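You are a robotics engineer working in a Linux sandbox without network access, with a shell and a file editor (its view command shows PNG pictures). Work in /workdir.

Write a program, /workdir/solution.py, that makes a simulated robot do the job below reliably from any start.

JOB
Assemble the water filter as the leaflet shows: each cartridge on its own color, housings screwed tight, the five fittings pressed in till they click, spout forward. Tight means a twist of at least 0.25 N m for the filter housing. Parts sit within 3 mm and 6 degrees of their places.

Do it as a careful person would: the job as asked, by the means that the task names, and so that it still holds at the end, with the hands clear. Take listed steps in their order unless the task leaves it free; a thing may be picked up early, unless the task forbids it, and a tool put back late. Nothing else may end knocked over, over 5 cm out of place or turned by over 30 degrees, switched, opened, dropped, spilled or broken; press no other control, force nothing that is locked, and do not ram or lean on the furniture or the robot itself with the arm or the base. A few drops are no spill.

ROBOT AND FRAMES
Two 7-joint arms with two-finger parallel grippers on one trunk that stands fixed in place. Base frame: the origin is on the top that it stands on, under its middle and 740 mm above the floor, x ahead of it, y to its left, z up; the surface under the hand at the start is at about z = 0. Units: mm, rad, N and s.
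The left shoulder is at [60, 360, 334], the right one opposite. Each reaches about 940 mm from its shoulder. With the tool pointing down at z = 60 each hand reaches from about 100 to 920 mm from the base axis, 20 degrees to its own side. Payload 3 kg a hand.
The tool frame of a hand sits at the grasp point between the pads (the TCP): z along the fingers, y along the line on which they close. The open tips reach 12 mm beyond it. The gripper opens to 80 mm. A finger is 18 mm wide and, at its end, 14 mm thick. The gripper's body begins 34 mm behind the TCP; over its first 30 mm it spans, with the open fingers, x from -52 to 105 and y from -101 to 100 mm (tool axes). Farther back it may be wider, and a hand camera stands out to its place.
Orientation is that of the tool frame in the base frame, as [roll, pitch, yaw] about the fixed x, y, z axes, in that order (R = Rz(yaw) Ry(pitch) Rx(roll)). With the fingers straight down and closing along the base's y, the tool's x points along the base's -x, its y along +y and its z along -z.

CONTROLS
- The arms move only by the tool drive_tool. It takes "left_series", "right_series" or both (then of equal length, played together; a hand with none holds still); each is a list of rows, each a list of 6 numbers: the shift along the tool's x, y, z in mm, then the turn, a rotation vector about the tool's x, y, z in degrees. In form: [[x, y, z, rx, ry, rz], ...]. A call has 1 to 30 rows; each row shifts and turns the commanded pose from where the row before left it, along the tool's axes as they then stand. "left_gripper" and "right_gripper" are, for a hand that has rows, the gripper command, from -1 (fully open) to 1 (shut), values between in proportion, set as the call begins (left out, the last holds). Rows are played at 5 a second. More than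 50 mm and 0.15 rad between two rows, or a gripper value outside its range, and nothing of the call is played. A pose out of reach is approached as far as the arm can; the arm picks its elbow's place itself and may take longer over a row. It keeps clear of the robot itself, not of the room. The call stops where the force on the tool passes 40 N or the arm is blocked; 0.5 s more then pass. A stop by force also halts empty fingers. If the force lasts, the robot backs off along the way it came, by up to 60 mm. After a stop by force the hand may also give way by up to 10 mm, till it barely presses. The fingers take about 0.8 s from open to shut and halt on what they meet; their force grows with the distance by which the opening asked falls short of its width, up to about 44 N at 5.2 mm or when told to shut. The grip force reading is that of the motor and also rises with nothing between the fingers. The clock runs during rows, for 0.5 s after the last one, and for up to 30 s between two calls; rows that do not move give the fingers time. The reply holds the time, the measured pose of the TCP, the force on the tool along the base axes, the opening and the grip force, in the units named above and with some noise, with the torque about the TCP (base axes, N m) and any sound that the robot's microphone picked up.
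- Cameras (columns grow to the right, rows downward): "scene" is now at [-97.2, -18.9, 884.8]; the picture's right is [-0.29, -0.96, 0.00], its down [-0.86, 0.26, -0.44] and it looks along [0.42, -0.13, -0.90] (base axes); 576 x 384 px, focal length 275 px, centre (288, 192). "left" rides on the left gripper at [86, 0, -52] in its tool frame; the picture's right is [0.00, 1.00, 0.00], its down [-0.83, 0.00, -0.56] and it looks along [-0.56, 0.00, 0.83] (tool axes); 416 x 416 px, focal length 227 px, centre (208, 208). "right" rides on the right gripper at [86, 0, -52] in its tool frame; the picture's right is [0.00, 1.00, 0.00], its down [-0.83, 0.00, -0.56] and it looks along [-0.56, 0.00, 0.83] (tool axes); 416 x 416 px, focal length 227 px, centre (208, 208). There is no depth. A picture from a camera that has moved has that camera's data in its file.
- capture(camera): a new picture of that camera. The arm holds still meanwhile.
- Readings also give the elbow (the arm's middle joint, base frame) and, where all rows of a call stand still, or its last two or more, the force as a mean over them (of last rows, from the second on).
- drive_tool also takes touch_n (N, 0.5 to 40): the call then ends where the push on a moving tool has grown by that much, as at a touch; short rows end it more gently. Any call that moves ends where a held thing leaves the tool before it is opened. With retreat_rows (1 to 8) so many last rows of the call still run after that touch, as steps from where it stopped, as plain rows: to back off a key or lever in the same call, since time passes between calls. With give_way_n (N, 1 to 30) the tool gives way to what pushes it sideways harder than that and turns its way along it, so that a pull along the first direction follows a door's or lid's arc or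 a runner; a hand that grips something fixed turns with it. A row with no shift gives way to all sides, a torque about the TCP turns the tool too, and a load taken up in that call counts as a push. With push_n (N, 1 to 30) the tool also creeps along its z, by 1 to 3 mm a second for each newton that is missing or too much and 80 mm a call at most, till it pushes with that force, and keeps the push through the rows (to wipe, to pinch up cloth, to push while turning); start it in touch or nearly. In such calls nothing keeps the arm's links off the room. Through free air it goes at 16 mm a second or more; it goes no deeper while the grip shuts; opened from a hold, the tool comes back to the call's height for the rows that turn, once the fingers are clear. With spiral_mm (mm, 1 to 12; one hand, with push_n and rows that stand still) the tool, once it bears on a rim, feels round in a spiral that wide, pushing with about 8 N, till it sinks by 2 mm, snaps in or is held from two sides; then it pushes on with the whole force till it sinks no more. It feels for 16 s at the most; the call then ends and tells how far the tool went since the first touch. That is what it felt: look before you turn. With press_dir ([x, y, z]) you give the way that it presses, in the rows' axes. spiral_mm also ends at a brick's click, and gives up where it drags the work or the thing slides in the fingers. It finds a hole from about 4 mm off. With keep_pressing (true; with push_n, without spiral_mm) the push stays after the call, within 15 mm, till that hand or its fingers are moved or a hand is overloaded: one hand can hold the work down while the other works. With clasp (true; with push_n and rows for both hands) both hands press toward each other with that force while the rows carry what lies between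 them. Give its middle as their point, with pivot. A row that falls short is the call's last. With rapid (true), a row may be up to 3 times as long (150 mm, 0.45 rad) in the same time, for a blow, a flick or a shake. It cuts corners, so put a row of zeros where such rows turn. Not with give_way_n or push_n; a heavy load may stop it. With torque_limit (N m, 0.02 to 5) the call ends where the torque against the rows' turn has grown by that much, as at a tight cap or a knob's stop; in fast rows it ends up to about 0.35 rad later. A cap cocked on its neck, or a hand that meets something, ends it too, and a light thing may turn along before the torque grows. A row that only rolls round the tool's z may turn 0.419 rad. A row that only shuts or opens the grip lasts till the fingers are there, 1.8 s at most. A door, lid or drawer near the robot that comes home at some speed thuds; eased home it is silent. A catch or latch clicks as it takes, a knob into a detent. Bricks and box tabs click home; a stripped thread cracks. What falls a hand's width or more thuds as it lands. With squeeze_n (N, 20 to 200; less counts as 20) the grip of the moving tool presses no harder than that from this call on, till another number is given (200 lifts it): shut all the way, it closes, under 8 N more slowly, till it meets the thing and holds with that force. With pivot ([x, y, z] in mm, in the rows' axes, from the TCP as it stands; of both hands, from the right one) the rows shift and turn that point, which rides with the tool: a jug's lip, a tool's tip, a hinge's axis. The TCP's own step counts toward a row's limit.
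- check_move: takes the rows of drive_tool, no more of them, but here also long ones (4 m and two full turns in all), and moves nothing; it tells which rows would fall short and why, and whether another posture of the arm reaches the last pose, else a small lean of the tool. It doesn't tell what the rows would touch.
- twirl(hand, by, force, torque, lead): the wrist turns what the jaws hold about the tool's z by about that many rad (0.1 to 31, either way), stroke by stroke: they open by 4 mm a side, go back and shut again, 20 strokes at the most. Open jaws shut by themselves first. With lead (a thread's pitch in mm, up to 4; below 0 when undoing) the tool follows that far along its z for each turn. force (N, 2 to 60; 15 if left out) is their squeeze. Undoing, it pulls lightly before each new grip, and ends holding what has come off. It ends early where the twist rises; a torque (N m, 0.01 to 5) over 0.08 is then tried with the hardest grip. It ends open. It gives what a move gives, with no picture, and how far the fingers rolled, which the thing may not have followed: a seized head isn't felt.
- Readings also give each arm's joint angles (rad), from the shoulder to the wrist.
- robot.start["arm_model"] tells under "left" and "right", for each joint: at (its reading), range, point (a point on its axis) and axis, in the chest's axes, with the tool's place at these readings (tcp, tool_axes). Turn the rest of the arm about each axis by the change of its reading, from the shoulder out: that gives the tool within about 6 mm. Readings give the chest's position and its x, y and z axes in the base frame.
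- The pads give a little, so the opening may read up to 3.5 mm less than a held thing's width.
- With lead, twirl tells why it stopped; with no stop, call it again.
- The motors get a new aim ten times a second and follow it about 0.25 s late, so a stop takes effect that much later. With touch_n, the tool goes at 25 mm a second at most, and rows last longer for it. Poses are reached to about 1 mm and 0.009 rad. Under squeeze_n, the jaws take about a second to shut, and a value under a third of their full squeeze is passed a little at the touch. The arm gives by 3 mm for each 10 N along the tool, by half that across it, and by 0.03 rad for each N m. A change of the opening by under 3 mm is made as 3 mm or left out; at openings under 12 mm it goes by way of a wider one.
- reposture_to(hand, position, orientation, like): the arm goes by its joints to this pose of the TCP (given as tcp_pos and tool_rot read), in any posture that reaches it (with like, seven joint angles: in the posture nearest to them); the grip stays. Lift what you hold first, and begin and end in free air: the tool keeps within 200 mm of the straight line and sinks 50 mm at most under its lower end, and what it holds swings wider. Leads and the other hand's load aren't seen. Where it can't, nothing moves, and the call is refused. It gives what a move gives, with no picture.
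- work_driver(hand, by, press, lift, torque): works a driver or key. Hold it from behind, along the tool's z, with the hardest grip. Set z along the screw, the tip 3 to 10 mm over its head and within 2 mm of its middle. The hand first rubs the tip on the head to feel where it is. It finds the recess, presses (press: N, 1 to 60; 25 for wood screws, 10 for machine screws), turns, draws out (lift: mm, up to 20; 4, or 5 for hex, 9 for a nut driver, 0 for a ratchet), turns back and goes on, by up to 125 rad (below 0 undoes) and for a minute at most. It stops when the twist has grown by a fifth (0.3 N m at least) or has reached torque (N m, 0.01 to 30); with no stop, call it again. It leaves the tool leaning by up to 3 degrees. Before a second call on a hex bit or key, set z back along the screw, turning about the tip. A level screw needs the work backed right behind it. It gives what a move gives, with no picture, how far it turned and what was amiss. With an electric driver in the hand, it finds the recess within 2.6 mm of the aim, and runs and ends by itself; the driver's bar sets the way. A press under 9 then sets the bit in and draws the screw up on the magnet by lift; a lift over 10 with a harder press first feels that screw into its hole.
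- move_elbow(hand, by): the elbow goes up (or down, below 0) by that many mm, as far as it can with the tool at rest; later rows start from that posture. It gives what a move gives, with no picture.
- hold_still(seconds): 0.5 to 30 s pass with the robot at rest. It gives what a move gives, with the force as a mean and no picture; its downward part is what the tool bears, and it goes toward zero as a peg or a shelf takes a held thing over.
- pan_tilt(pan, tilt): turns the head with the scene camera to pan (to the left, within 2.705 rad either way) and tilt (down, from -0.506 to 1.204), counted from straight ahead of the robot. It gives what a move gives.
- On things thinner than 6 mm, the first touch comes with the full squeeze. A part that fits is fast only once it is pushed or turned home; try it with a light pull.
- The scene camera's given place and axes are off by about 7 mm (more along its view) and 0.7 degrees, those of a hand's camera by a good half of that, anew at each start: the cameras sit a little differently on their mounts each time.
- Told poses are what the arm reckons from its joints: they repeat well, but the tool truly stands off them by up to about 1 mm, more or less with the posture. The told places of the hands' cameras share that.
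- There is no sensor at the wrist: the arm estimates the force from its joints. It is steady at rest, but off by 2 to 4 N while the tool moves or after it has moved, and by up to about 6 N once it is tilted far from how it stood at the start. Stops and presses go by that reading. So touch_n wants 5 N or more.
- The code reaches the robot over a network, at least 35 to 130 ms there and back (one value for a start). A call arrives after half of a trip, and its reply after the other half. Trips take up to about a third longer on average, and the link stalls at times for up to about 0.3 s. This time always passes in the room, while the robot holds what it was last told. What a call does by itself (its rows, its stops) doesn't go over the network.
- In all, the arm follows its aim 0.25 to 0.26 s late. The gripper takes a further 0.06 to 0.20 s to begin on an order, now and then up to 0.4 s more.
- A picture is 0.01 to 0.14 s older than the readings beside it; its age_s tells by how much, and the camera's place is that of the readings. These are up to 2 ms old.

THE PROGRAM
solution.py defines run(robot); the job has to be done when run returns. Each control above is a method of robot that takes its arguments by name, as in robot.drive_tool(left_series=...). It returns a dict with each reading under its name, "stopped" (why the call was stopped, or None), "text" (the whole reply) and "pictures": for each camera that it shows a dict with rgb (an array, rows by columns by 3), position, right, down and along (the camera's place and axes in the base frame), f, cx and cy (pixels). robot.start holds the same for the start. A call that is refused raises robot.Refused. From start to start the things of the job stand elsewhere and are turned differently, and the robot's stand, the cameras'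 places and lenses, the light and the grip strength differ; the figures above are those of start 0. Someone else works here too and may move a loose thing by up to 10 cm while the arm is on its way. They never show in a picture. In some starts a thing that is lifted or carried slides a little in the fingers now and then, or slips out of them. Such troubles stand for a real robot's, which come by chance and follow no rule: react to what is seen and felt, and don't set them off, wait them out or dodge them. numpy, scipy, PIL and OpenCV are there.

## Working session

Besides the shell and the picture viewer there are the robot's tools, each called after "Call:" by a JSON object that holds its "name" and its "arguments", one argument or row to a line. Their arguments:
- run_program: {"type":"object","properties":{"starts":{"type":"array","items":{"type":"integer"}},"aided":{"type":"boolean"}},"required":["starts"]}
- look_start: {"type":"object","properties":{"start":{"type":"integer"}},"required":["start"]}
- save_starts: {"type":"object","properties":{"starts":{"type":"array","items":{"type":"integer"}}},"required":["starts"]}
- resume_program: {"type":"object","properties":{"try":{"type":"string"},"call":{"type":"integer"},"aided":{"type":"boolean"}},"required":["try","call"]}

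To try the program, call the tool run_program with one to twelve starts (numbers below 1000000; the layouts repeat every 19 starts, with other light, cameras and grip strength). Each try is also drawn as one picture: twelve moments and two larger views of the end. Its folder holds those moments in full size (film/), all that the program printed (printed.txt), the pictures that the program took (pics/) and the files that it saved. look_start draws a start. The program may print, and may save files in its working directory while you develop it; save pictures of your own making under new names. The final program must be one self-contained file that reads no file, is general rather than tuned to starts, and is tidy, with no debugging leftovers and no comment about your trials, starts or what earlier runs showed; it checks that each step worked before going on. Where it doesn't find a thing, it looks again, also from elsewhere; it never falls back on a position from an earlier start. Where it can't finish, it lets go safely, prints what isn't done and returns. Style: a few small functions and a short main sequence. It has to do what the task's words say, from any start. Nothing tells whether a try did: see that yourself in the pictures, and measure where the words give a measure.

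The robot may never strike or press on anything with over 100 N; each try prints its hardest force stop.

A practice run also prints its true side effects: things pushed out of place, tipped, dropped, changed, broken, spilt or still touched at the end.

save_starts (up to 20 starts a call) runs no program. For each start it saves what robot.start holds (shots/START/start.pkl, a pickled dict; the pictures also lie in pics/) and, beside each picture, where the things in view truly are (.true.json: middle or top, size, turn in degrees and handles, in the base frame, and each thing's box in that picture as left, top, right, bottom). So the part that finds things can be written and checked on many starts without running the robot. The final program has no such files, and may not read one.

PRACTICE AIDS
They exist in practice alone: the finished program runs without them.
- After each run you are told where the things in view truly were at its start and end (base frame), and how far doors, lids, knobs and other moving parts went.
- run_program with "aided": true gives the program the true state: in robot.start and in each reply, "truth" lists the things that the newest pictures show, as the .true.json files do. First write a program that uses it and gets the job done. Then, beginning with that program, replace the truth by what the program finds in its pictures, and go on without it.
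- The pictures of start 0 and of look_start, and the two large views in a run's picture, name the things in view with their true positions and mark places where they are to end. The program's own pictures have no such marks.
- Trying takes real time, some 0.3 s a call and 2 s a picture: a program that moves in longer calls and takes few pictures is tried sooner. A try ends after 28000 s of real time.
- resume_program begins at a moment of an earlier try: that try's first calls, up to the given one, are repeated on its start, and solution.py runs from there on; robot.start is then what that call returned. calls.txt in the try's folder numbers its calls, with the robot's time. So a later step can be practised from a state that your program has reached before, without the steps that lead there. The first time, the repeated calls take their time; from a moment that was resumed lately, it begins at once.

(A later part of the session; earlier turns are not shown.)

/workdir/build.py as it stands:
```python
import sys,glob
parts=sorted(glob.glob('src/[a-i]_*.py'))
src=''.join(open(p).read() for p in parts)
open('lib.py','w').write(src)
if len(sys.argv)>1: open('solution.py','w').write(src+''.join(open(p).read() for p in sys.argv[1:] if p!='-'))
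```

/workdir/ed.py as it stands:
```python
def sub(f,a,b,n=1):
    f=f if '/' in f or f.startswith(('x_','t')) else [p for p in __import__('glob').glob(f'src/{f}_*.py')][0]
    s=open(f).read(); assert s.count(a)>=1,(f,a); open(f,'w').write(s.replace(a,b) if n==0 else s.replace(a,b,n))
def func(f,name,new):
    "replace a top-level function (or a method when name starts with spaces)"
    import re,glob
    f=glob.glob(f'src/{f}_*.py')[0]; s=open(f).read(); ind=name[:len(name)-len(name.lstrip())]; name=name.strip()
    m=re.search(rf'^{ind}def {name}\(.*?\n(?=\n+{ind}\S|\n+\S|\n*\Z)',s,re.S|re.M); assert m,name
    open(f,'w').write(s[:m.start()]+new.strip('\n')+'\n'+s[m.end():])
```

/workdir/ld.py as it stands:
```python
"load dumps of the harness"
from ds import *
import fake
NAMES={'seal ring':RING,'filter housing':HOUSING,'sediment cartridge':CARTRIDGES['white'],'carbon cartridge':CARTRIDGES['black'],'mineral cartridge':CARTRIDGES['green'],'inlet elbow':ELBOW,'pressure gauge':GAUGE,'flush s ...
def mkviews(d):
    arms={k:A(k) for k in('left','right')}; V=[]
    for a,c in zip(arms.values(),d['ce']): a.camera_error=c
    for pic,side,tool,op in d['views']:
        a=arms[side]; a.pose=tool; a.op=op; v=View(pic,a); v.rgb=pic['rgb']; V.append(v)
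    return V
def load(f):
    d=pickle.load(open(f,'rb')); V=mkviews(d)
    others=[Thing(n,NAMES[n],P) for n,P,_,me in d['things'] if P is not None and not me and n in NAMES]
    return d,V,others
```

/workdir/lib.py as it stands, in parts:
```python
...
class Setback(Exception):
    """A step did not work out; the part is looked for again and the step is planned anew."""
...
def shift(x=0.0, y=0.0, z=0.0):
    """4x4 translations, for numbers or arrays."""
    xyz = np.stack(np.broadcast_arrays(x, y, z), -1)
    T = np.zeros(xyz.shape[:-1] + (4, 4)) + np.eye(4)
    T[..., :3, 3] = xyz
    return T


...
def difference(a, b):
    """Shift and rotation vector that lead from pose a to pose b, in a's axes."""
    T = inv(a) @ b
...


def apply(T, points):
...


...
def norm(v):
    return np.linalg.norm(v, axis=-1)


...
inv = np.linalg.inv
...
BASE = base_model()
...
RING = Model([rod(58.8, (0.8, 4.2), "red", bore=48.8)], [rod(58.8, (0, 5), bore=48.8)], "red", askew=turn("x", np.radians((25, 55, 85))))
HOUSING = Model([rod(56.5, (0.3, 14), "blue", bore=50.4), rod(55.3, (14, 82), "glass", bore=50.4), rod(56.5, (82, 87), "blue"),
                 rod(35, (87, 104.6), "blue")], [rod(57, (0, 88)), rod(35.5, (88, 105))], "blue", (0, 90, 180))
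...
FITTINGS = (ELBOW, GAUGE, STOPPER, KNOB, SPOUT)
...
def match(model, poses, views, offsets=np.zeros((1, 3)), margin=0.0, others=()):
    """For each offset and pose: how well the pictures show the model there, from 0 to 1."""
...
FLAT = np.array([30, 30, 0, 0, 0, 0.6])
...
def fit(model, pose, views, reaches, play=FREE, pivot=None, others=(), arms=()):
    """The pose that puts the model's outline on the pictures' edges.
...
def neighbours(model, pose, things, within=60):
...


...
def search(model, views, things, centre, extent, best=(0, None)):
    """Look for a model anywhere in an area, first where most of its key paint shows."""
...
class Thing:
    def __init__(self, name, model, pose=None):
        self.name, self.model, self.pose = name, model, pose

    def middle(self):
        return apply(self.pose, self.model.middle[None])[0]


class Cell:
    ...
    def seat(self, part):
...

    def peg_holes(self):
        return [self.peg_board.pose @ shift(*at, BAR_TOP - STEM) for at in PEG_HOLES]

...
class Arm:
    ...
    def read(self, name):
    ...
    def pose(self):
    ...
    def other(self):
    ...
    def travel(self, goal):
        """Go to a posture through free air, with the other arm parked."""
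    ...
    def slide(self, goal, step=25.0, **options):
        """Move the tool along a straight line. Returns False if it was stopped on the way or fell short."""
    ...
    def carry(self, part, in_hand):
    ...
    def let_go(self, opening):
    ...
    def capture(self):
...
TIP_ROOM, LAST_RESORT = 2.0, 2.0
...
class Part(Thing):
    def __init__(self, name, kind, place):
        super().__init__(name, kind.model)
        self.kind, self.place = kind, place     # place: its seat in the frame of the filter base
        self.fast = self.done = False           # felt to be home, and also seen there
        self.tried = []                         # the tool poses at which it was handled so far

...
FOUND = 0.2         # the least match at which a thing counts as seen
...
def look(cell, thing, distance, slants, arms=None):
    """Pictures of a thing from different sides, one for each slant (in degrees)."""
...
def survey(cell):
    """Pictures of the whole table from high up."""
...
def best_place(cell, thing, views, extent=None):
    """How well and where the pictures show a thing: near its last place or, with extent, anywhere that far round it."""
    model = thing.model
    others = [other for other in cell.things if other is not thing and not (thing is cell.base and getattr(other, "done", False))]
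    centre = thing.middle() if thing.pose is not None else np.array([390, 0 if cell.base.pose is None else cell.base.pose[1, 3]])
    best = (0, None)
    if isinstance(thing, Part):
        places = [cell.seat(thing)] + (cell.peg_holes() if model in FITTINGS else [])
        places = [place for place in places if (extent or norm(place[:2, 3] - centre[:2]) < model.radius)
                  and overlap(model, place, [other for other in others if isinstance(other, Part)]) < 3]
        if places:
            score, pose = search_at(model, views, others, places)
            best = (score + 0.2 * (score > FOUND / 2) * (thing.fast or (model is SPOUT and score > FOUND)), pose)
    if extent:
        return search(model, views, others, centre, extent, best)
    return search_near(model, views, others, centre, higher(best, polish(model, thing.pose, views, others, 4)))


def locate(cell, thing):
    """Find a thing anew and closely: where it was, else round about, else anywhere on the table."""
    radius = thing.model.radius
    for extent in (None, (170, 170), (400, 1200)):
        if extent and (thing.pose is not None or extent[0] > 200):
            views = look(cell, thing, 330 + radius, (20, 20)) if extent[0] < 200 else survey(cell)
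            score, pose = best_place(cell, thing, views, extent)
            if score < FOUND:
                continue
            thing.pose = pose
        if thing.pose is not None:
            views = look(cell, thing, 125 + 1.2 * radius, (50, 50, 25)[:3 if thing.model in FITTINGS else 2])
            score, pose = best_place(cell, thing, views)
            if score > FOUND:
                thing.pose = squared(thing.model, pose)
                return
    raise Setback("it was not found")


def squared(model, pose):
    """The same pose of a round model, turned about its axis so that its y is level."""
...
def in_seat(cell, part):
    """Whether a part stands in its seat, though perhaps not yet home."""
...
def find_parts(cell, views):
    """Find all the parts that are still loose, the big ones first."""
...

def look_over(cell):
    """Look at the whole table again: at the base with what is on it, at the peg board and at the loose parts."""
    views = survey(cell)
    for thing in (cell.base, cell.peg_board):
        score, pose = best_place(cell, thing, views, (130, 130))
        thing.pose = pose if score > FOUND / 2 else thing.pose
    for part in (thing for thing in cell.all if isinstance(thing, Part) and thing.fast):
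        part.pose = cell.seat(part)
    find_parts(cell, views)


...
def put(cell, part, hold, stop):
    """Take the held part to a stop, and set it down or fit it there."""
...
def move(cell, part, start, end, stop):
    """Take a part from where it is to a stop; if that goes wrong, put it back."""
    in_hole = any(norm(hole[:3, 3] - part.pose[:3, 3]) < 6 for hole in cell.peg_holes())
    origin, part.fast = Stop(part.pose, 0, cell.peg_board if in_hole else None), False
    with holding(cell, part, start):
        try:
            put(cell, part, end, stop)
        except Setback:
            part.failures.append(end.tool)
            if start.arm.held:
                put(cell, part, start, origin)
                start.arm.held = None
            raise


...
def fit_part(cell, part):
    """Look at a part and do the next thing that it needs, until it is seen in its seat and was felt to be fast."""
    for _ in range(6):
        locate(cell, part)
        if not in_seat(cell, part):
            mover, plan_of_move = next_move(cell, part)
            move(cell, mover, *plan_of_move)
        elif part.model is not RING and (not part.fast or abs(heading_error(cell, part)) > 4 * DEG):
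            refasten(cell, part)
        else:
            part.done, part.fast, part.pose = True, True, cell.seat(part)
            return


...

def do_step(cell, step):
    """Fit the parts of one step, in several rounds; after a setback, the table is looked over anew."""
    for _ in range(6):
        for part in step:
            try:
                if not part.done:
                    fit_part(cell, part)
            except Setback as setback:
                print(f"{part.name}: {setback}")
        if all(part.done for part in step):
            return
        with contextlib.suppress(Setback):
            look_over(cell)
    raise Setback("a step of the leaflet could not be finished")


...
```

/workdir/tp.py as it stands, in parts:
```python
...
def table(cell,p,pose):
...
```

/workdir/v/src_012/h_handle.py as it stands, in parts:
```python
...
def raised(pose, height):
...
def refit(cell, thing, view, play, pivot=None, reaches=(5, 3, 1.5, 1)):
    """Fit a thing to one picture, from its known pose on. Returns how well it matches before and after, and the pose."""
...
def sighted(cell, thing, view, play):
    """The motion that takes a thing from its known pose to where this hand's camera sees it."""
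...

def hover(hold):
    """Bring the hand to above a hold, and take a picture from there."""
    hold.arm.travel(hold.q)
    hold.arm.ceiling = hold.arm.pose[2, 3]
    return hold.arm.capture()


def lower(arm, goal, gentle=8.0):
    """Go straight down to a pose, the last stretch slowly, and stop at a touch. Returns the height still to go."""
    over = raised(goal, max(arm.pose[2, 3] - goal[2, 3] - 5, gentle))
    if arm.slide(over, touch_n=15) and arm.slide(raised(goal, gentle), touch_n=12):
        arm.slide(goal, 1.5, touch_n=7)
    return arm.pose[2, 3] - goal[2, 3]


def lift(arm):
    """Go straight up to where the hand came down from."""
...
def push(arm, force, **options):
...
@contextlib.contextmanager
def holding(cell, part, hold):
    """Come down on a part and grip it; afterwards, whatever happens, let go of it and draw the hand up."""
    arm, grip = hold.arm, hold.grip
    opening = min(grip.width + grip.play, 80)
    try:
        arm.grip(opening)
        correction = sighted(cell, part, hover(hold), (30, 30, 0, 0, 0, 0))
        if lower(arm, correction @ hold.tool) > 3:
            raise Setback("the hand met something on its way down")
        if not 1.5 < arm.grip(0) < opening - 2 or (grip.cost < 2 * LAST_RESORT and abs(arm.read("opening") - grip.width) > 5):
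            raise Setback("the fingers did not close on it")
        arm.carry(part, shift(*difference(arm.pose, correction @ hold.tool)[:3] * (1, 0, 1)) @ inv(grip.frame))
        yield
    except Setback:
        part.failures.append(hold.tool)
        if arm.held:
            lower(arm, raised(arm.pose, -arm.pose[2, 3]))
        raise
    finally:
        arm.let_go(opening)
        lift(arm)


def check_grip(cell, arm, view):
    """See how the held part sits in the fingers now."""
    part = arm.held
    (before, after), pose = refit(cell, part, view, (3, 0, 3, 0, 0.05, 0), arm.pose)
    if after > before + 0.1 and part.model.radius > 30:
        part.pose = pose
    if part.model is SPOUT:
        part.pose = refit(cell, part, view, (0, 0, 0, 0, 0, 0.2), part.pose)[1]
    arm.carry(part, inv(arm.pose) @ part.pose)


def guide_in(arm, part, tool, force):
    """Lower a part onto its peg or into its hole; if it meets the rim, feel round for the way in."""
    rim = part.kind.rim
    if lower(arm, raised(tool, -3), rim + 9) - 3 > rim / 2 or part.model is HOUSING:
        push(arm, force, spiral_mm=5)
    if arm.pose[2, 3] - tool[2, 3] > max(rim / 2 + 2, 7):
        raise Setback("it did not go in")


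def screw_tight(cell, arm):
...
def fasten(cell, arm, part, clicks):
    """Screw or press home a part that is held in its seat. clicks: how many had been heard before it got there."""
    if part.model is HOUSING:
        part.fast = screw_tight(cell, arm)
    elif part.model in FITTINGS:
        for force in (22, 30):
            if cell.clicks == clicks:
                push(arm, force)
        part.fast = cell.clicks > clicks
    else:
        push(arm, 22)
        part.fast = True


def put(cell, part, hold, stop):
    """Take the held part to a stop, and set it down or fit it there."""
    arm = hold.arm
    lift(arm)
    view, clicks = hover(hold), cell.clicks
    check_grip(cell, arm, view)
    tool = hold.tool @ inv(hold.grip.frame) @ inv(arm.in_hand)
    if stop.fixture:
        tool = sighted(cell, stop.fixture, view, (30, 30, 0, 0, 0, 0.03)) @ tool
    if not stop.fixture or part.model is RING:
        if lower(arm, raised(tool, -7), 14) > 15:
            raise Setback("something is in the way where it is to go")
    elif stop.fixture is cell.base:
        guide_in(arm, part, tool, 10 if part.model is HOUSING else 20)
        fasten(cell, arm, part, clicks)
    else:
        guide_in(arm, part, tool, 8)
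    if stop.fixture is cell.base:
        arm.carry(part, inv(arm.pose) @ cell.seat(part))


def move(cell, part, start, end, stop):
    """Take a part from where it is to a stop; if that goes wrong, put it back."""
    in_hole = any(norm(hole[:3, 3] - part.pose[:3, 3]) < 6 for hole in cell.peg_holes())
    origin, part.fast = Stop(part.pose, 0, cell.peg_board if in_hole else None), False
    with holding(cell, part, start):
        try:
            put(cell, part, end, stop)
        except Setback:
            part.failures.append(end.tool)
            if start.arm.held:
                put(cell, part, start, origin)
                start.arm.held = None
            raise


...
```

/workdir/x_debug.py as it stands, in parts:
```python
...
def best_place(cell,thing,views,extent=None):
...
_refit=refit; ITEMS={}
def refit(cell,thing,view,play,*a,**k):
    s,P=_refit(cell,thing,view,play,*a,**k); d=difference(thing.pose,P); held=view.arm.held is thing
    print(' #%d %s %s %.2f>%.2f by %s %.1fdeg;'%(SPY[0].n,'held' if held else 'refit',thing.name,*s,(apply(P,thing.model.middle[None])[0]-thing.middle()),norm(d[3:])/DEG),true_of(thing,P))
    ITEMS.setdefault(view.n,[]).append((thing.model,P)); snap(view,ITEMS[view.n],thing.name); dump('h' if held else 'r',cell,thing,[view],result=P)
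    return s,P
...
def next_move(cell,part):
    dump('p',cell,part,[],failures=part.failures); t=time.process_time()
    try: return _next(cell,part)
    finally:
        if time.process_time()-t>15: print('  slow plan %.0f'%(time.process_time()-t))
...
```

```bash
cd /workdir && cat > e5.py <<'EOF'
from ed import *
func('h','hover','''
def hover(hold):
    """Bring the hand to above a hold, and take a picture from there."""
    hold.arm.travel(hold.q)
    return hold.arm.capture()
''')
func('h','lower','''
def lower(arm, goal, gentle=8.0):
    """Go straight down to a pose, the last stretch slowly, and stop at a touch. Returns the height still to go."""
    arm.ceiling = max(arm.ceiling, arm.pose[2, 3])
    over = raised(goal, max(arm.pose[2, 3] - goal[2, 3] - 5, gentle))
    if arm.slide(over, touch_n=15) and arm.slide(raised(goal, gentle), touch_n=12):
        arm.slide(goal, 1.5, touch_n=7)
    return arm.pose[2, 3] - goal[2, 3]
''')
func('h','holding','''
def holding(cell, part, hold):
    """Come down on a part and grip it; afterwards, whatever happens, let go of it and draw the hand up."""
    arm, grip = hold.arm, hold.grip
    opening, deeper = min(grip.width + grip.play, 80), 4 * (part.model is RING)
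    part.tried.append(hold.tool)
    try:
        arm.grip(opening)
        tool = sighted(cell, part, hover(hold), (30, 30, 0, 0, 0, 0)) @ hold.tool
        if lower(arm, raised(tool, -deeper), 8 + deeper) > 3 + deeper:
            raise Setback("the hand met something on its way down")
        if not 1.5 < arm.grip(0) < opening - 2 or (grip.cost < 2 * LAST_RESORT and abs(arm.read("opening") - grip.width) > 5):
            raise Setback("the fingers did not close on it")
        arm.carry(part, shift(*difference(arm.pose, tool)[:3] * (1, 0, 1)) @ inv(grip.frame))
        yield
    except Setback:
        if arm.held:
            lower(arm, raised(arm.pose, -arm.pose[2, 3]))
        raise
    finally:
        arm.let_go(opening)
        lift(arm)
''')
func('h','guide_in','''
def guide_in(arm, part, tool, force):
    """Lower a part onto its peg or into its hole; if it meets the rim, feel round for the way in."""
    rim, clicks = part.kind.rim, arm.cell.clicks
    if lower(arm, raised(tool, -3), rim + 9) - 3 > rim / 2 or part.model is HOUSING:
        push(arm, force, spiral_mm=5)
    if arm.pose[2, 3] - tool[2, 3] > max(rim / 2 + 2, 7) and arm.cell.clicks == clicks:
        raise Setback("it did not go in")
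''')
sub('h','''        push(arm, 22)
        part.fast = True''','''        push(arm, 28)
        part.fast = True''')
sub('h','''    view, clicks = hover(hold), cell.clicks
''','''    view, clicks = hover(hold), cell.clicks
    part.tried.append(hold.tool)
''')
sub('h','''            part.failures.append(end.tool)
''','')
sub('x_debug.py','failures=part.failures','tried=part.tried')
EOF
python3 e5.py && sed -n 1,200p src/h_handle.py | head -80; ls runs/012_start11/h08*
```

```text
# ---------------------------------------------------------------- handling the parts

TWIST = 0.38        # N m, well over what counts as tight


def raised(pose, height):
    return shift(z=height) @ pose


def refit(cell, thing, view, play, pivot=None, reaches=(5, 3, 1.5, 1)):
    """Fit a thing to one picture, from its known pose on. Returns how well it matches before and after, and the pose."""
    others = [other for other in neighbours(thing.model, thing.pose, cell.things) if other is not thing]
    pose = fit(thing.model, thing.pose, [view], reaches, play, pivot, others)
    return [match(thing.model, p[None], [view], others=others)[0, 0] for p in (thing.pose, pose)], pose


def sighted(cell, thing, view, play):
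    """The motion that takes a thing from its known pose to where this hand's camera sees it."""
    (_, score), pose = refit(cell, thing, view, play)
    if score < FOUND / 2.5 or norm(pose[:3, 3] - thing.pose[:3, 3]) > 8:
        raise Setback(f"the {thing.name} is not where it was")
    return pose @ inv(thing.pose)


def hover(hold):
    """Bring the hand to above a hold, and take a picture from there."""
    hold.arm.travel(hold.q)
    return hold.arm.capture()


def lower(arm, goal, gentle=8.0):
    """Go straight down to a pose, the last stretch slowly, and stop at a touch. Returns the height still to go."""
    arm.ceiling = max(arm.ceiling, arm.pose[2, 3])
    over = raised(goal, max(arm.pose[2, 3] - goal[2, 3] - 5, gentle))
    if arm.slide(over, touch_n=15) and arm.slide(raised(goal, gentle), touch_n=12):
        arm.slide(goal, 1.5, touch_n=7)
    return arm.pose[2, 3] - goal[2, 3]


def lift(arm):
    """Go straight up to where the hand came down from."""
    if arm.ceiling > arm.pose[2, 3] + 2 and not arm.slide(raised(arm.pose, arm.ceiling - arm.pose[2, 3]), 15):
        raise Setback("the hand could not be lifted")


def push(arm, force, **options):
    arm.rows(np.zeros((8, 6)), push_n=force, press_dir=(-arm.pose[2, :3]).tolist(), **options)


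@contextlib.contextmanager
def holding(cell, part, hold):
    """Come down on a part and grip it; afterwards, whatever happens, let go of it and draw the hand up."""
    arm, grip = hold.arm, hold.grip
    opening, deeper = min(grip.width + grip.play, 80), 4 * (part.model is RING)
    part.tried.append(hold.tool)
    try:
        arm.grip(opening)
        tool = sighted(cell, part, hover(hold), (30, 30, 0, 0, 0, 0)) @ hold.tool
        if lower(arm, raised(tool, -deeper), 8 + deeper) > 3 + deeper:
            raise Setback("the hand met something on its way down")
        if not 1.5 < arm.grip(0) < opening - 2 or (grip.cost < 2 * LAST_RESORT and abs(arm.read("opening") - grip.width) > 5):
            raise Setback("the fingers did not close on it")
        arm.carry(part, shift(*difference(arm.pose, tool)[:3] * (1, 0, 1)) @ inv(grip.frame))
        yield
    except Setback:
        if arm.held:
            lower(arm, raised(arm.pose, -arm.pose[2, 3]))
        raise
    finally:
        arm.let_go(opening)
        lift(arm)


def check_grip(cell, arm, view):
    """See how the held part sits in the fingers now."""
    part = arm.held
    (before, after), pose = refit(cell, part, view, (3, 0, 3, 0, 0.05, 0), arm.pose)
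    if after > before + 0.1 and part.model.radius > 30:
runs/012_start11/h0837.pkl
runs/012_start11/h0843.pkl
runs/012_start11/h0889.pkl
```

```bash
cd /workdir && cat > e6.py <<'EOF'
from ed import *
sub('h','''    part.tried.append(hold.tool)
    check_grip''','''    check_grip''')
sub('h','''            if start.arm.held:
                put(cell, part, start, origin)''','''            if start.arm.held:
                part.tried.append(end.tool)
                put(cell, part, start, origin)''')
EOF
python3 e6.py && python3 build.py && cat > tsl.py <<'EOF'
"vertical slide search on the dumps"
from ld import *
import sys,glob
for f in sorted(sum([glob.glob(f'runs/{r}_start*/h*.pkl') for r in sys.argv[1:]],[])):
    d,V,others=load(f); m=NAMES[d['name']]
    if m.radius<30 or m is RING: continue
    P=d['pose']; mid=apply(P,m.middle[None])[0]
    c=[t for t in d['truth'] if t['name']==d['name']]
    t=min(c,key=lambda t:norm(mid-t['centre'])) if c else None
    e=np.array(t['centre'])-mid if t else np.zeros(3)
    drops=np.arange(0,30,2.)
    s=match(m,shift(z=-drops)@P,V,margin=1.5)[0]
    if s.argmax()>2 or abs(e[2])>4: print(f[5:],d['name'],e.round(),'best',drops[s.argmax()],(s*100).round().astype(int))
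EOF
OMP_NUM_THREADS=1 python3 tsl.py 010 011 012
```

```text
012_start11/h0200.pkl sediment cartridge [-1. -1.  0.] best 10.0 [39 32 29 30 35 41 37 31  7 30 29 28 25 30 28]
012_start11/h0434.pkl filter housing [2. 0. 0.] best 14.0 [23 27 33 39 37 34 35 41 40 38 37 35 29 29 26]
012_start11/h0837.pkl filter spout [  1.  -1. -23.] best 22.0 [14 20 22 17 25 25 27 23 37 44 52 52 48 48 40]
012_start11/h0843.pkl filter spout [  3.  -5. -22.] best 22.0 [11 11 11 10 11 12 12 13 15 22 27 30 30 22 21]
012_start11/h0889.pkl filter spout [-2.  1. -0.] best 10.0 [12 16 16 17 15 18 13 11  7  8  7  8  8  5  6]
012_start11/h1034.pkl filter spout [-0. -1.  1.] best 12.0 [ 6  7 10  8  8  9 12  7  5  6  4  6  9  5  5]
012_start13/h0157.pkl sediment cartridge [ 1. -0. -0.] best 24.0 [16 19 18 23 20 18 10 12 13 14 15 25 27 26 24]
012_start17/h0128.pkl sediment cartridge [1. 1. 1.] best 10.0 [32 25 32 33 27 40 36 34 30 33 30 28 29 30 31]
012_start17/h0180.pkl mineral cartridge [-1.  0.  1.] best 12.0 [30 27 30 26 19 24 36 35 33 34 34 24 27 24 28]
```

```bash
cd /workdir && cat > tb.py <<'EOF'
"base polish in the close views of seated parts"
from ld import *
import sys,glob,time
for run in sorted(sum([glob.glob(f'runs/{r}') for r in sys.argv[1:]],[])):
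  out=''
  for f in sorted(glob.glob(run+'/b*.pkl')):
    d=pickle.load(open(f,'rb'))
    if d['name'] in('filter base','peg board') or d['pose'] is None or len(d['views'])>3: continue
    base=[P for n,P,_,me in d['things'] if n=='filter base'][0]
    loc=(inv(base)@d['pose'])[:3,3]
    if abs(loc[0])>70 or abs(loc[1])>130 or loc[2]<35: continue
    V=mkviews(d); others=[Thing(n,NAMES[n],P) for n,P,_,me in d['things'] if P is not None and n in NAMES and n!='filter base']
    t=time.time(); near=neighbours(BASE,base,others)
    P=fit(BASE,base,V,(10,5,2.5,2),FLAT,others=near); s0,s1=[match(BASE,p[None],V,others=near)[0,0] for p in (base,P)]
    tr=[t for t in d['truth'] if t['name']=='filter base']
    out+=f"\n {f[-8:-4]} {d['name'][-6:]} {s0:.2f}>{s1:.2f} by {norm(apply(P,BASE.points)-apply(base,BASE.points)).max():.1f}"+(f" err {(P[:2,3]-tr[0]['centre'][:2]).round(1)} was {(base[:2,3]-tr[0]['centre'][:2]).round(1)}" if tr else '')
  print(run,out)
EOF
OMP_NUM_THREADS=1 python3 tb.py 012_start17 012_start13 012_start11
```

```text
runs/012_start11 
 0057 l ring 0.36>0.38 by 0.4 err [-1.6  0.5] was [-1.2  0.7]
 0081 l ring 0.44>0.45 by 0.7 err [-1.6  0.9] was [-1.2  0.7]
 0183 l ring 0.33>0.34 by 0.7 err [-1.   0.1] was [-1.2  0.6]
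 0211 tridge 0.39>0.40 by 0.3 err [-1.5  0.7] was [-1.2  0.6]
 0239 tridge 0.30>0.35 by 1.3 err [-0.2 -0. ] was [-1.2  0.6]
 0266 tridge 0.39>0.43 by 0.9 err [-1.9  1.1] was [-1.2  0.6]
 0330 ousing 0.25>0.29 by 2.1 err [0.3 1.3] was [-1.2  0.6]
 0368 ousing 0.18>0.20 by 1.1 err [-1.   1.2] was [-1.2  0.6]
 0472 ousing 0.14>0.15 by 1.9 err [-1.6  1.3] was [-0.5  1.1]
 0550 topper 0.28>0.44 by 2.3 err [-1.9  1.4] was [-0.5  1.1]
 0590 p knob 0.24>0.29 by 1.9 err [-1.9  1.2] was [-0.5  1.1]
 0750  elbow 0.20>0.23 by 1.1 err [-1.7  1.5] was [-1.3  1.4]
 0789  gauge 0.19>0.26 by 2.5 err [ 0.1 -0. ] was [-1.3  1.4]
 1051  spout 0.02>0.02 by 2.7 err [-23.3   6. ] was [-23.3   8. ]
runs/012_start13 
 0057 l ring 0.35>0.34 by 1.5 err [ 1.7 -0.1] was [ 0.9 -0.1]
 0100 l ring 0.35>0.36 by 1.5 err [1.6 0.2] was [ 0.9 -0.1]
 0140 l ring 0.43>0.47 by 0.7 err [1.3 0.2] was [ 0.9 -0.3]
 0167 tridge 0.29>0.32 by 1.3 err [-0.3 -0.5] was [ 0.9 -0.3]
 0196 tridge 0.35>0.38 by 1.3 err [ 1.9 -0.5] was [ 0.9 -0.3]
 0224 tridge 0.17>0.22 by 1.5 err [-0.6 -0.5] was [ 0.9 -0.3]
 0274 ousing 0.17>0.25 by 3.4 err [ 2.  -0.2] was [ 2.9 -0.3]
 0331 ousing 0.14>0.20 by 3.3 err [1.7 0.2] was [3.9 0.7]
 0383 ousing 0.05>0.10 by 7.8 err [-1.3 -1.3] was [3.9 0.7]
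 0448  gauge 0.13>0.32 by 2.8 err [ 1.4 -0.2] was [3.9 0.7]
 0506 p knob 0.07>0.23 by 5.0 err [0.3 0.3] was [4.9 0.7]
 0674  elbow 0.18>0.19 by 1.1 err [ 1.8 -0.4] was [1.1 0. ]
 0784 topper 0.24>0.28 by 1.4 err [2.  0.3] was [ 0.9 -0.2]
 0815  spout 0.19>0.22 by 1.5 err [-0.5 -0.5] was [ 0.9 -0.2]
runs/012_start17 
 0059 l ring 0.34>0.34 by 0.5 err [ 0.7 -0.8] was [ 0.7 -0.6]
 0089 l ring 0.29>0.43 by 3.2 err [-1.5  0.6] was [ 0.7 -0.6]
 0113 l ring 0.22>0.32 by 3.5 err [-1.8 -0.3] was [ 0.7 -0.6]
 0138 tridge 0.27>0.34 by 2.5 err [-0.5  0.3] was [ 0.7 -0.6]
 0163 tridge 0.32>0.44 by 3.4 err [-1.2  0.7] was [ 0.7 -0.6]
 0194 tridge 0.19>0.30 by 2.8 err [-1.7 -0.7] was [ 0.7 -0.6]
 0246 ousing 0.21>0.32 by 3.3 err [-0.8 -0.5] was [ 0.7 -1.6]
 0299 ousing 0.16>0.24 by 2.2 err [0.1 0.2] was [ 0.7 -1.6]
 0346 ousing 0.06>0.23 by 18.3 err [-0.5 -1.4] was [ 9.7 -3.6]
 0411 ousing 0.02>0.04 by 26.7 err [ 0.6 87. ] was [-10.3  94.4]
 0555 ousing 0.02>0.05 by 11.6 err [-26.7  79.4] was [-25.3  83.4]
 0559 ousing 0.03>0.03 by 14.5 err [-24.9  80.9] was [-25.3  83.4]
```

```bash
cd /workdir && cat > e7.py <<'EOF'
from ed import *
import re
s=open('src/h_handle.py').read()
m=re.search(r'def refit\(.*?\n\n\n',s,re.S); s=s.replace(m.group(0),''); open('src/h_handle.py','w').write(s)
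sub('g','''def locate(cell, thing):''','''def refit(cell, thing, views, play, pivot=None, reaches=(5, 3, 1.5, 1)):
    """Fit a thing to new pictures, from its known pose on. Returns how well it matches before and after, and the pose."""
    others = [other for other in neighbours(thing.model, thing.pose, cell.things) if other is not thing]
    pose = fit(thing.model, thing.pose, views, reaches, play, pivot, others)
    return [match(thing.model, p[None], views, others=others)[0, 0] for p in (thing.pose, pose)], pose


def follow_base(cell, views):
    """The filter base is light: take note if the pictures show that it has shifted."""
    (before, after), pose = refit(cell, cell.base, views, FLAT, reaches=(10, 5, 2.5, 2))
    if after > max(before + 0.03, FOUND / 2.5) and norm(apply(pose, BASE.points) - apply(cell.base.pose, BASE.points)).max() > 3:
        cell.place_base(pose)


def locate(cell, thing):''')
func('g','locate','''
def locate(cell, part):
    """Find a part anew and closely: where it was, else round about, else anywhere on the table."""
    radius = part.model.radius
    for extent in (None, (170, 170), (400, 1200)):
        if extent and (part.pose is not None or extent[0] > 200):
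            views = look(cell, part, 330 + radius, (20, 20)) if extent[0] < 200 else survey(cell)
            score, pose = best_place(cell, part, views, extent)
            if score < FOUND:
                continue
            part.pose = pose
        if part.pose is not None:
            views = look(cell, part, 125 + 1.2 * radius, (50, 50, 25)[:3 if part.model in FITTINGS else 2])
            if norm(part.pose[:2, 3] - cell.seat(part)[:2, 3]) < 20:
                follow_base(cell, views)
            score, pose = best_place(cell, part, views)
            if score > FOUND:
                part.pose = squared(part.model, pose)
                return
    raise Setback("it was not found")
''')
func('g','look_over','''
def look_over(cell):
    """Look at the whole table again: at the base with what is on it, at the peg board and at the loose parts."""
    views = survey(cell)
    for thing in (cell.base, cell.peg_board):
        score, pose = best_place(cell, thing, views, (130, 130))
        thing.pose = pose if score > FOUND / 2 else thing.pose
    cell.place_base(cell.base.pose)
    find_parts(cell, views)
''')
sub('e','''    def peg_holes(self):''','''    def place_base(self, pose):
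        """Take the filter base to stand at this pose, with all that is fast on it."""
        self.base.pose = pose
        for part in (thing for thing in self.all if thing.fast):
            part.pose = self.seat(part)

    def peg_holes(self):''')
sub('e','''        self.name, self.model, self.pose = name, model, pose
''','''        self.name, self.model, self.pose = name, model, pose
        self.fast = False                       # felt to be home on the filter base
''')
sub('f','''        self.fast = self.done = False           # felt to be home, and also seen there
''','''        self.done = False                       # also seen to be home
''')
sub('g','''not (thing is cell.base and getattr(other, "done", False))''','''not (thing is cell.base and other.fast)''')
sub('h','refit(cell, thing, view, play)','refit(cell, thing, [view], play)')
sub('h','refit(cell, part, view, (3, 0','refit(cell, part, [view], (3, 0')
sub('h','refit(cell, part, view, (0, 0','refit(cell, part, [view], (0, 0')
sub('h','''        if lower(arm, raised(tool, -7), 14) > 15:
            raise Setback("something is in the way where it is to go")
''','''        if lower(arm, raised(tool, -7), 14) > 35:
            raise Setback("something is in the way where it is to go")
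''')
sub('i','''        locate(cell, part)
        if not in_seat(cell, part):
            mover''','''        locate(cell, part)
        if part.fast and not in_seat(cell, part):       # the base may have been moved along with it
            look_over(cell)
            locate(cell, part)
        if not in_seat(cell, part):
            mover''')
func('i','do_step','''
def do_step(cell, step):
    """Fit the parts of one step, in several rounds; after a setback, the table is looked over anew."""
    for part in step * 6:
        try:
            if not part.done:
                fit_part(cell, part)
        except Setback as setback:
            print(f"{part.name}: {setback}")
            with contextlib.suppress(Setback):
                look_over(cell)
    if not all(part.done for part in step):
        raise Setback("a step of the leaflet could not be finished")
''')
sub('x_debug.py','''def refit(cell,thing,view,play,*a,**k):
    s,P=_refit(cell,thing,view,play,*a,**k);''','''def refit(cell,thing,views,play,*a,**k):
    view=views[0]; s,P=_refit(cell,thing,views,play,*a,**k);''')
sub('x_debug.py',"""    ITEMS.setdefault(view.n,[])""","""    if len(views)>1: return s,P
    ITEMS.setdefault(view.n,[])""")
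EOF
python3 e7.py && python3 build.py x_debug.py && python3 -c "import solution" && cat v/o1 v/o2
```

```text
0 144s  rin:r15 rin:r15 rin:l0(2,3) car:r15 car:l0 car:l30 hou:r70>0>r0 hou:r110>90>[route 13s]r55>0>l0 hou:r45>0>l0 elb:{spo}r60>90>[6s]r90!>90>r45>H>[5s]r45! gau:r20[route 17s] sto:r109!>109>r45(0,4) kno:r60>H>[route 5s]l10 spo:r45>H>l15
2 102s  rin:l15 rin:l15(2,3) rin:r15 car:r30 car:r0 car:l30 hou:r75>0>r0 hou:r45>0>r0 hou:r70>0>r0 elb:r90!>90>r60>H>r10(1,3) gau:r45[route 7s] sto:l90!>82>l45[route 5s] kno:r45[route 8s] spo:l15
4 140s  rin:r0(0,3) rin:r0(0,3) rin:l15 car:r15 car:r0 car:l60>0>l30 hou:r45>0>r0 hou:l75>0>[route 6s]l0 hou:r45>0>r0[route 5s] elb:l90!(3,0)>90>[5s]r60>H>r32 gau:l149!>180>[27s]l135>103>r60 sto:r45(3,1)[route 8s] kno:l32 spo:l0
1 121s  rin:l15 rin:l15(1,3) rin:r15 car:l30 car:r0 car:l30 hou:r75>0>r0 hou:r55>0>r0 hou:r45>0>r0 elb:{spo}l0>H>[13s]l75>90>[10s][route 8s]l60>H>[route 7s]r10(1,3) gau:{spo}l0>H>[9s]r32 sto:r130!>82>l45 kno:r32 spo:l15
3 81s  rin:r15 rin:l15(1,3) rin:l15 car:l30 car:r0 car:l30 hou:r90>90>r45>0>r0 hou:r70>0>r0 hou:r70>0>r0 elb:l114!>87>l60>H>r10(1,3)[route 4s] gau:r32[5s] sto:l45(4,2) kno:r60 spo:l15
5 108s  rin:r15 rin:l15(2,3) rin:l0(1,3) car:l30 car:r0 car:l30 hou:l110>90>l55>0>r0 hou:r75>0>r0 hou:r70>0>r0 elb:l106!>106>l60>H>[5s]r10(2,3) gau:r60[route 5s] sto:r90(3,0)>82>[route 6s]l45[route 4s] kno:r32 spo:l15
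7 137s  rin:r15 rin:l15(1,3) rin:l15 car:l30 car:r0 car:l30 hou:l110>90>l55>0>r0 hou:r55>0>r0[route 4s] hou:l110>90>l70>0>l0 elb:r90(3,0)>90>l60>H>r10(1,3)[route 6s] gau:r60 sto:l180!>180>[34s]l135>104>l45[route 5s] kno:r20 spo:l15
```

```bash
cd /workdir && sleep 480; cat v/o1 v/o2 | sort -n | tail -n +8; ps aux | grep "tp.py" | head -3
```

```text
7 137s  rin:r15 rin:l15(1,3) rin:l15 car:l30 car:r0 car:l30 hou:l110>90>l55>0>r0 hou:r55>0>r0[route 4s] hou:l110>90>l70>0>l0 elb:r90(3,0)>90>l60>H>r10(1,3)[route 6s] gau:r60 sto:l180!>180>[34s]l135>104>l45[route 5s] kno:r20 spo:l15
8 76s  rin:l15 rin:l15(2,3) rin:r15 car:l30 car:r0 car:l15 hou:r55>0>r0 hou:r70>0>r0 hou:r70>0>r0 elb:l60>H>r10(3,3) gau:r60 sto:l90!>82>l45 kno:r20 spo:l15
9 100s  rin:r35!(1,3) rin:l15(2,3) rin:l15 ASIDE housing:l90>90> car:l30 car:r0 car:l30 hou:l45>0>r0 hou:r45>0>r0[route 7s] hou:r45>0>r0[route 6s] elb:l60>H>r10(1,3) gau:r32[route 5s] sto:l90!>82>l45 kno:r32 spo:l15
10 122s  rin:r15 rin:l15(1,3) rin:l15 car:l30 car:r0 car:l30 hou:r75>0>r0 hou:r45>0>r0[route 4s] hou:l110>90>l70>0>l0 elb:l110>90>l60>H>[route 13s]r10(1,3) gau:r20[route 7s] sto:l83!>82>[7s][route 5s]l45 kno:r45[route 7s] spo:l15
11 121s  rin:r0(0,3) rin:r15 rin:r15(0,3) car:r0 car:l0 car:r30 hou:l0 hou:r75>0>r0 hou:r45>0>l0 elb:l90!>90>[8s]r60>H>[14s]l10>H>l20 gau:l32[5s] sto:r60!(2,5)[route 9s] kno:r20[route 14s] spo:l45(0,3)
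12 110s  rin:r35!(1,3) rin:l15(2,3) rin:l15 car:l30 car:l90>90>l45>0>l30 car:l15 hou:r90>90>r45>0>r0 hou:l130>90>l70>0>[route 5s]r0 hou:r55>0>r0 elb:l90!>93>l60>H>[route 13s]r10(1,3) gau:r45 sto:l93!>100>[6s]l70!>82>l60(0,4) kno:r32 spo:l15
13 118s  rin:r0(0,3) rin:r0(0,3) rin:l15 car:l30 car:r0 car:l15 hou:l70>0>r0 hou:l70>0>r0 hou:r45>0>r0[route 5s] elb:{spo}l0>H>[5s]l110>90>[6s]r45>H>r45 gau:l45 sto:l111!>82>l45[route 9s] kno:l32 spo:l0
14 102s  rin:r15 rin:r15 rin:l0(2,3) car:r0 car:r0 car:l30 hou:l110>90>r55>0>r0 hou:l75>0>r0 hou:r45>0>r0 elb:l65!>90>[6s]l45>H>l20 gau:l20 sto:r45 kno:l135>104>[route 5s]l45[route 5s] spo:l0
15 128s  rin:r0(0,3) rin:r15 rin:r15 car:r0 car:l0 car:l0 hou:r70>0>r0 hou:l110>90>r45>0>l0 hou:l70(3,0)>0>l0 elb:r111!>91>[route 5s]r45>90>[13s]r60>H>[15s]r10(3,3) gau:l10 sto:{spo}r60>90>[5s]r90!>82>r60(0,4)[route 7s] kno:l20 spo:l45>H>l0
agent     5752  0.0  0.1   5260  4196 ?        S    20:39   0:00 bash par.sh python3 tp.py
```

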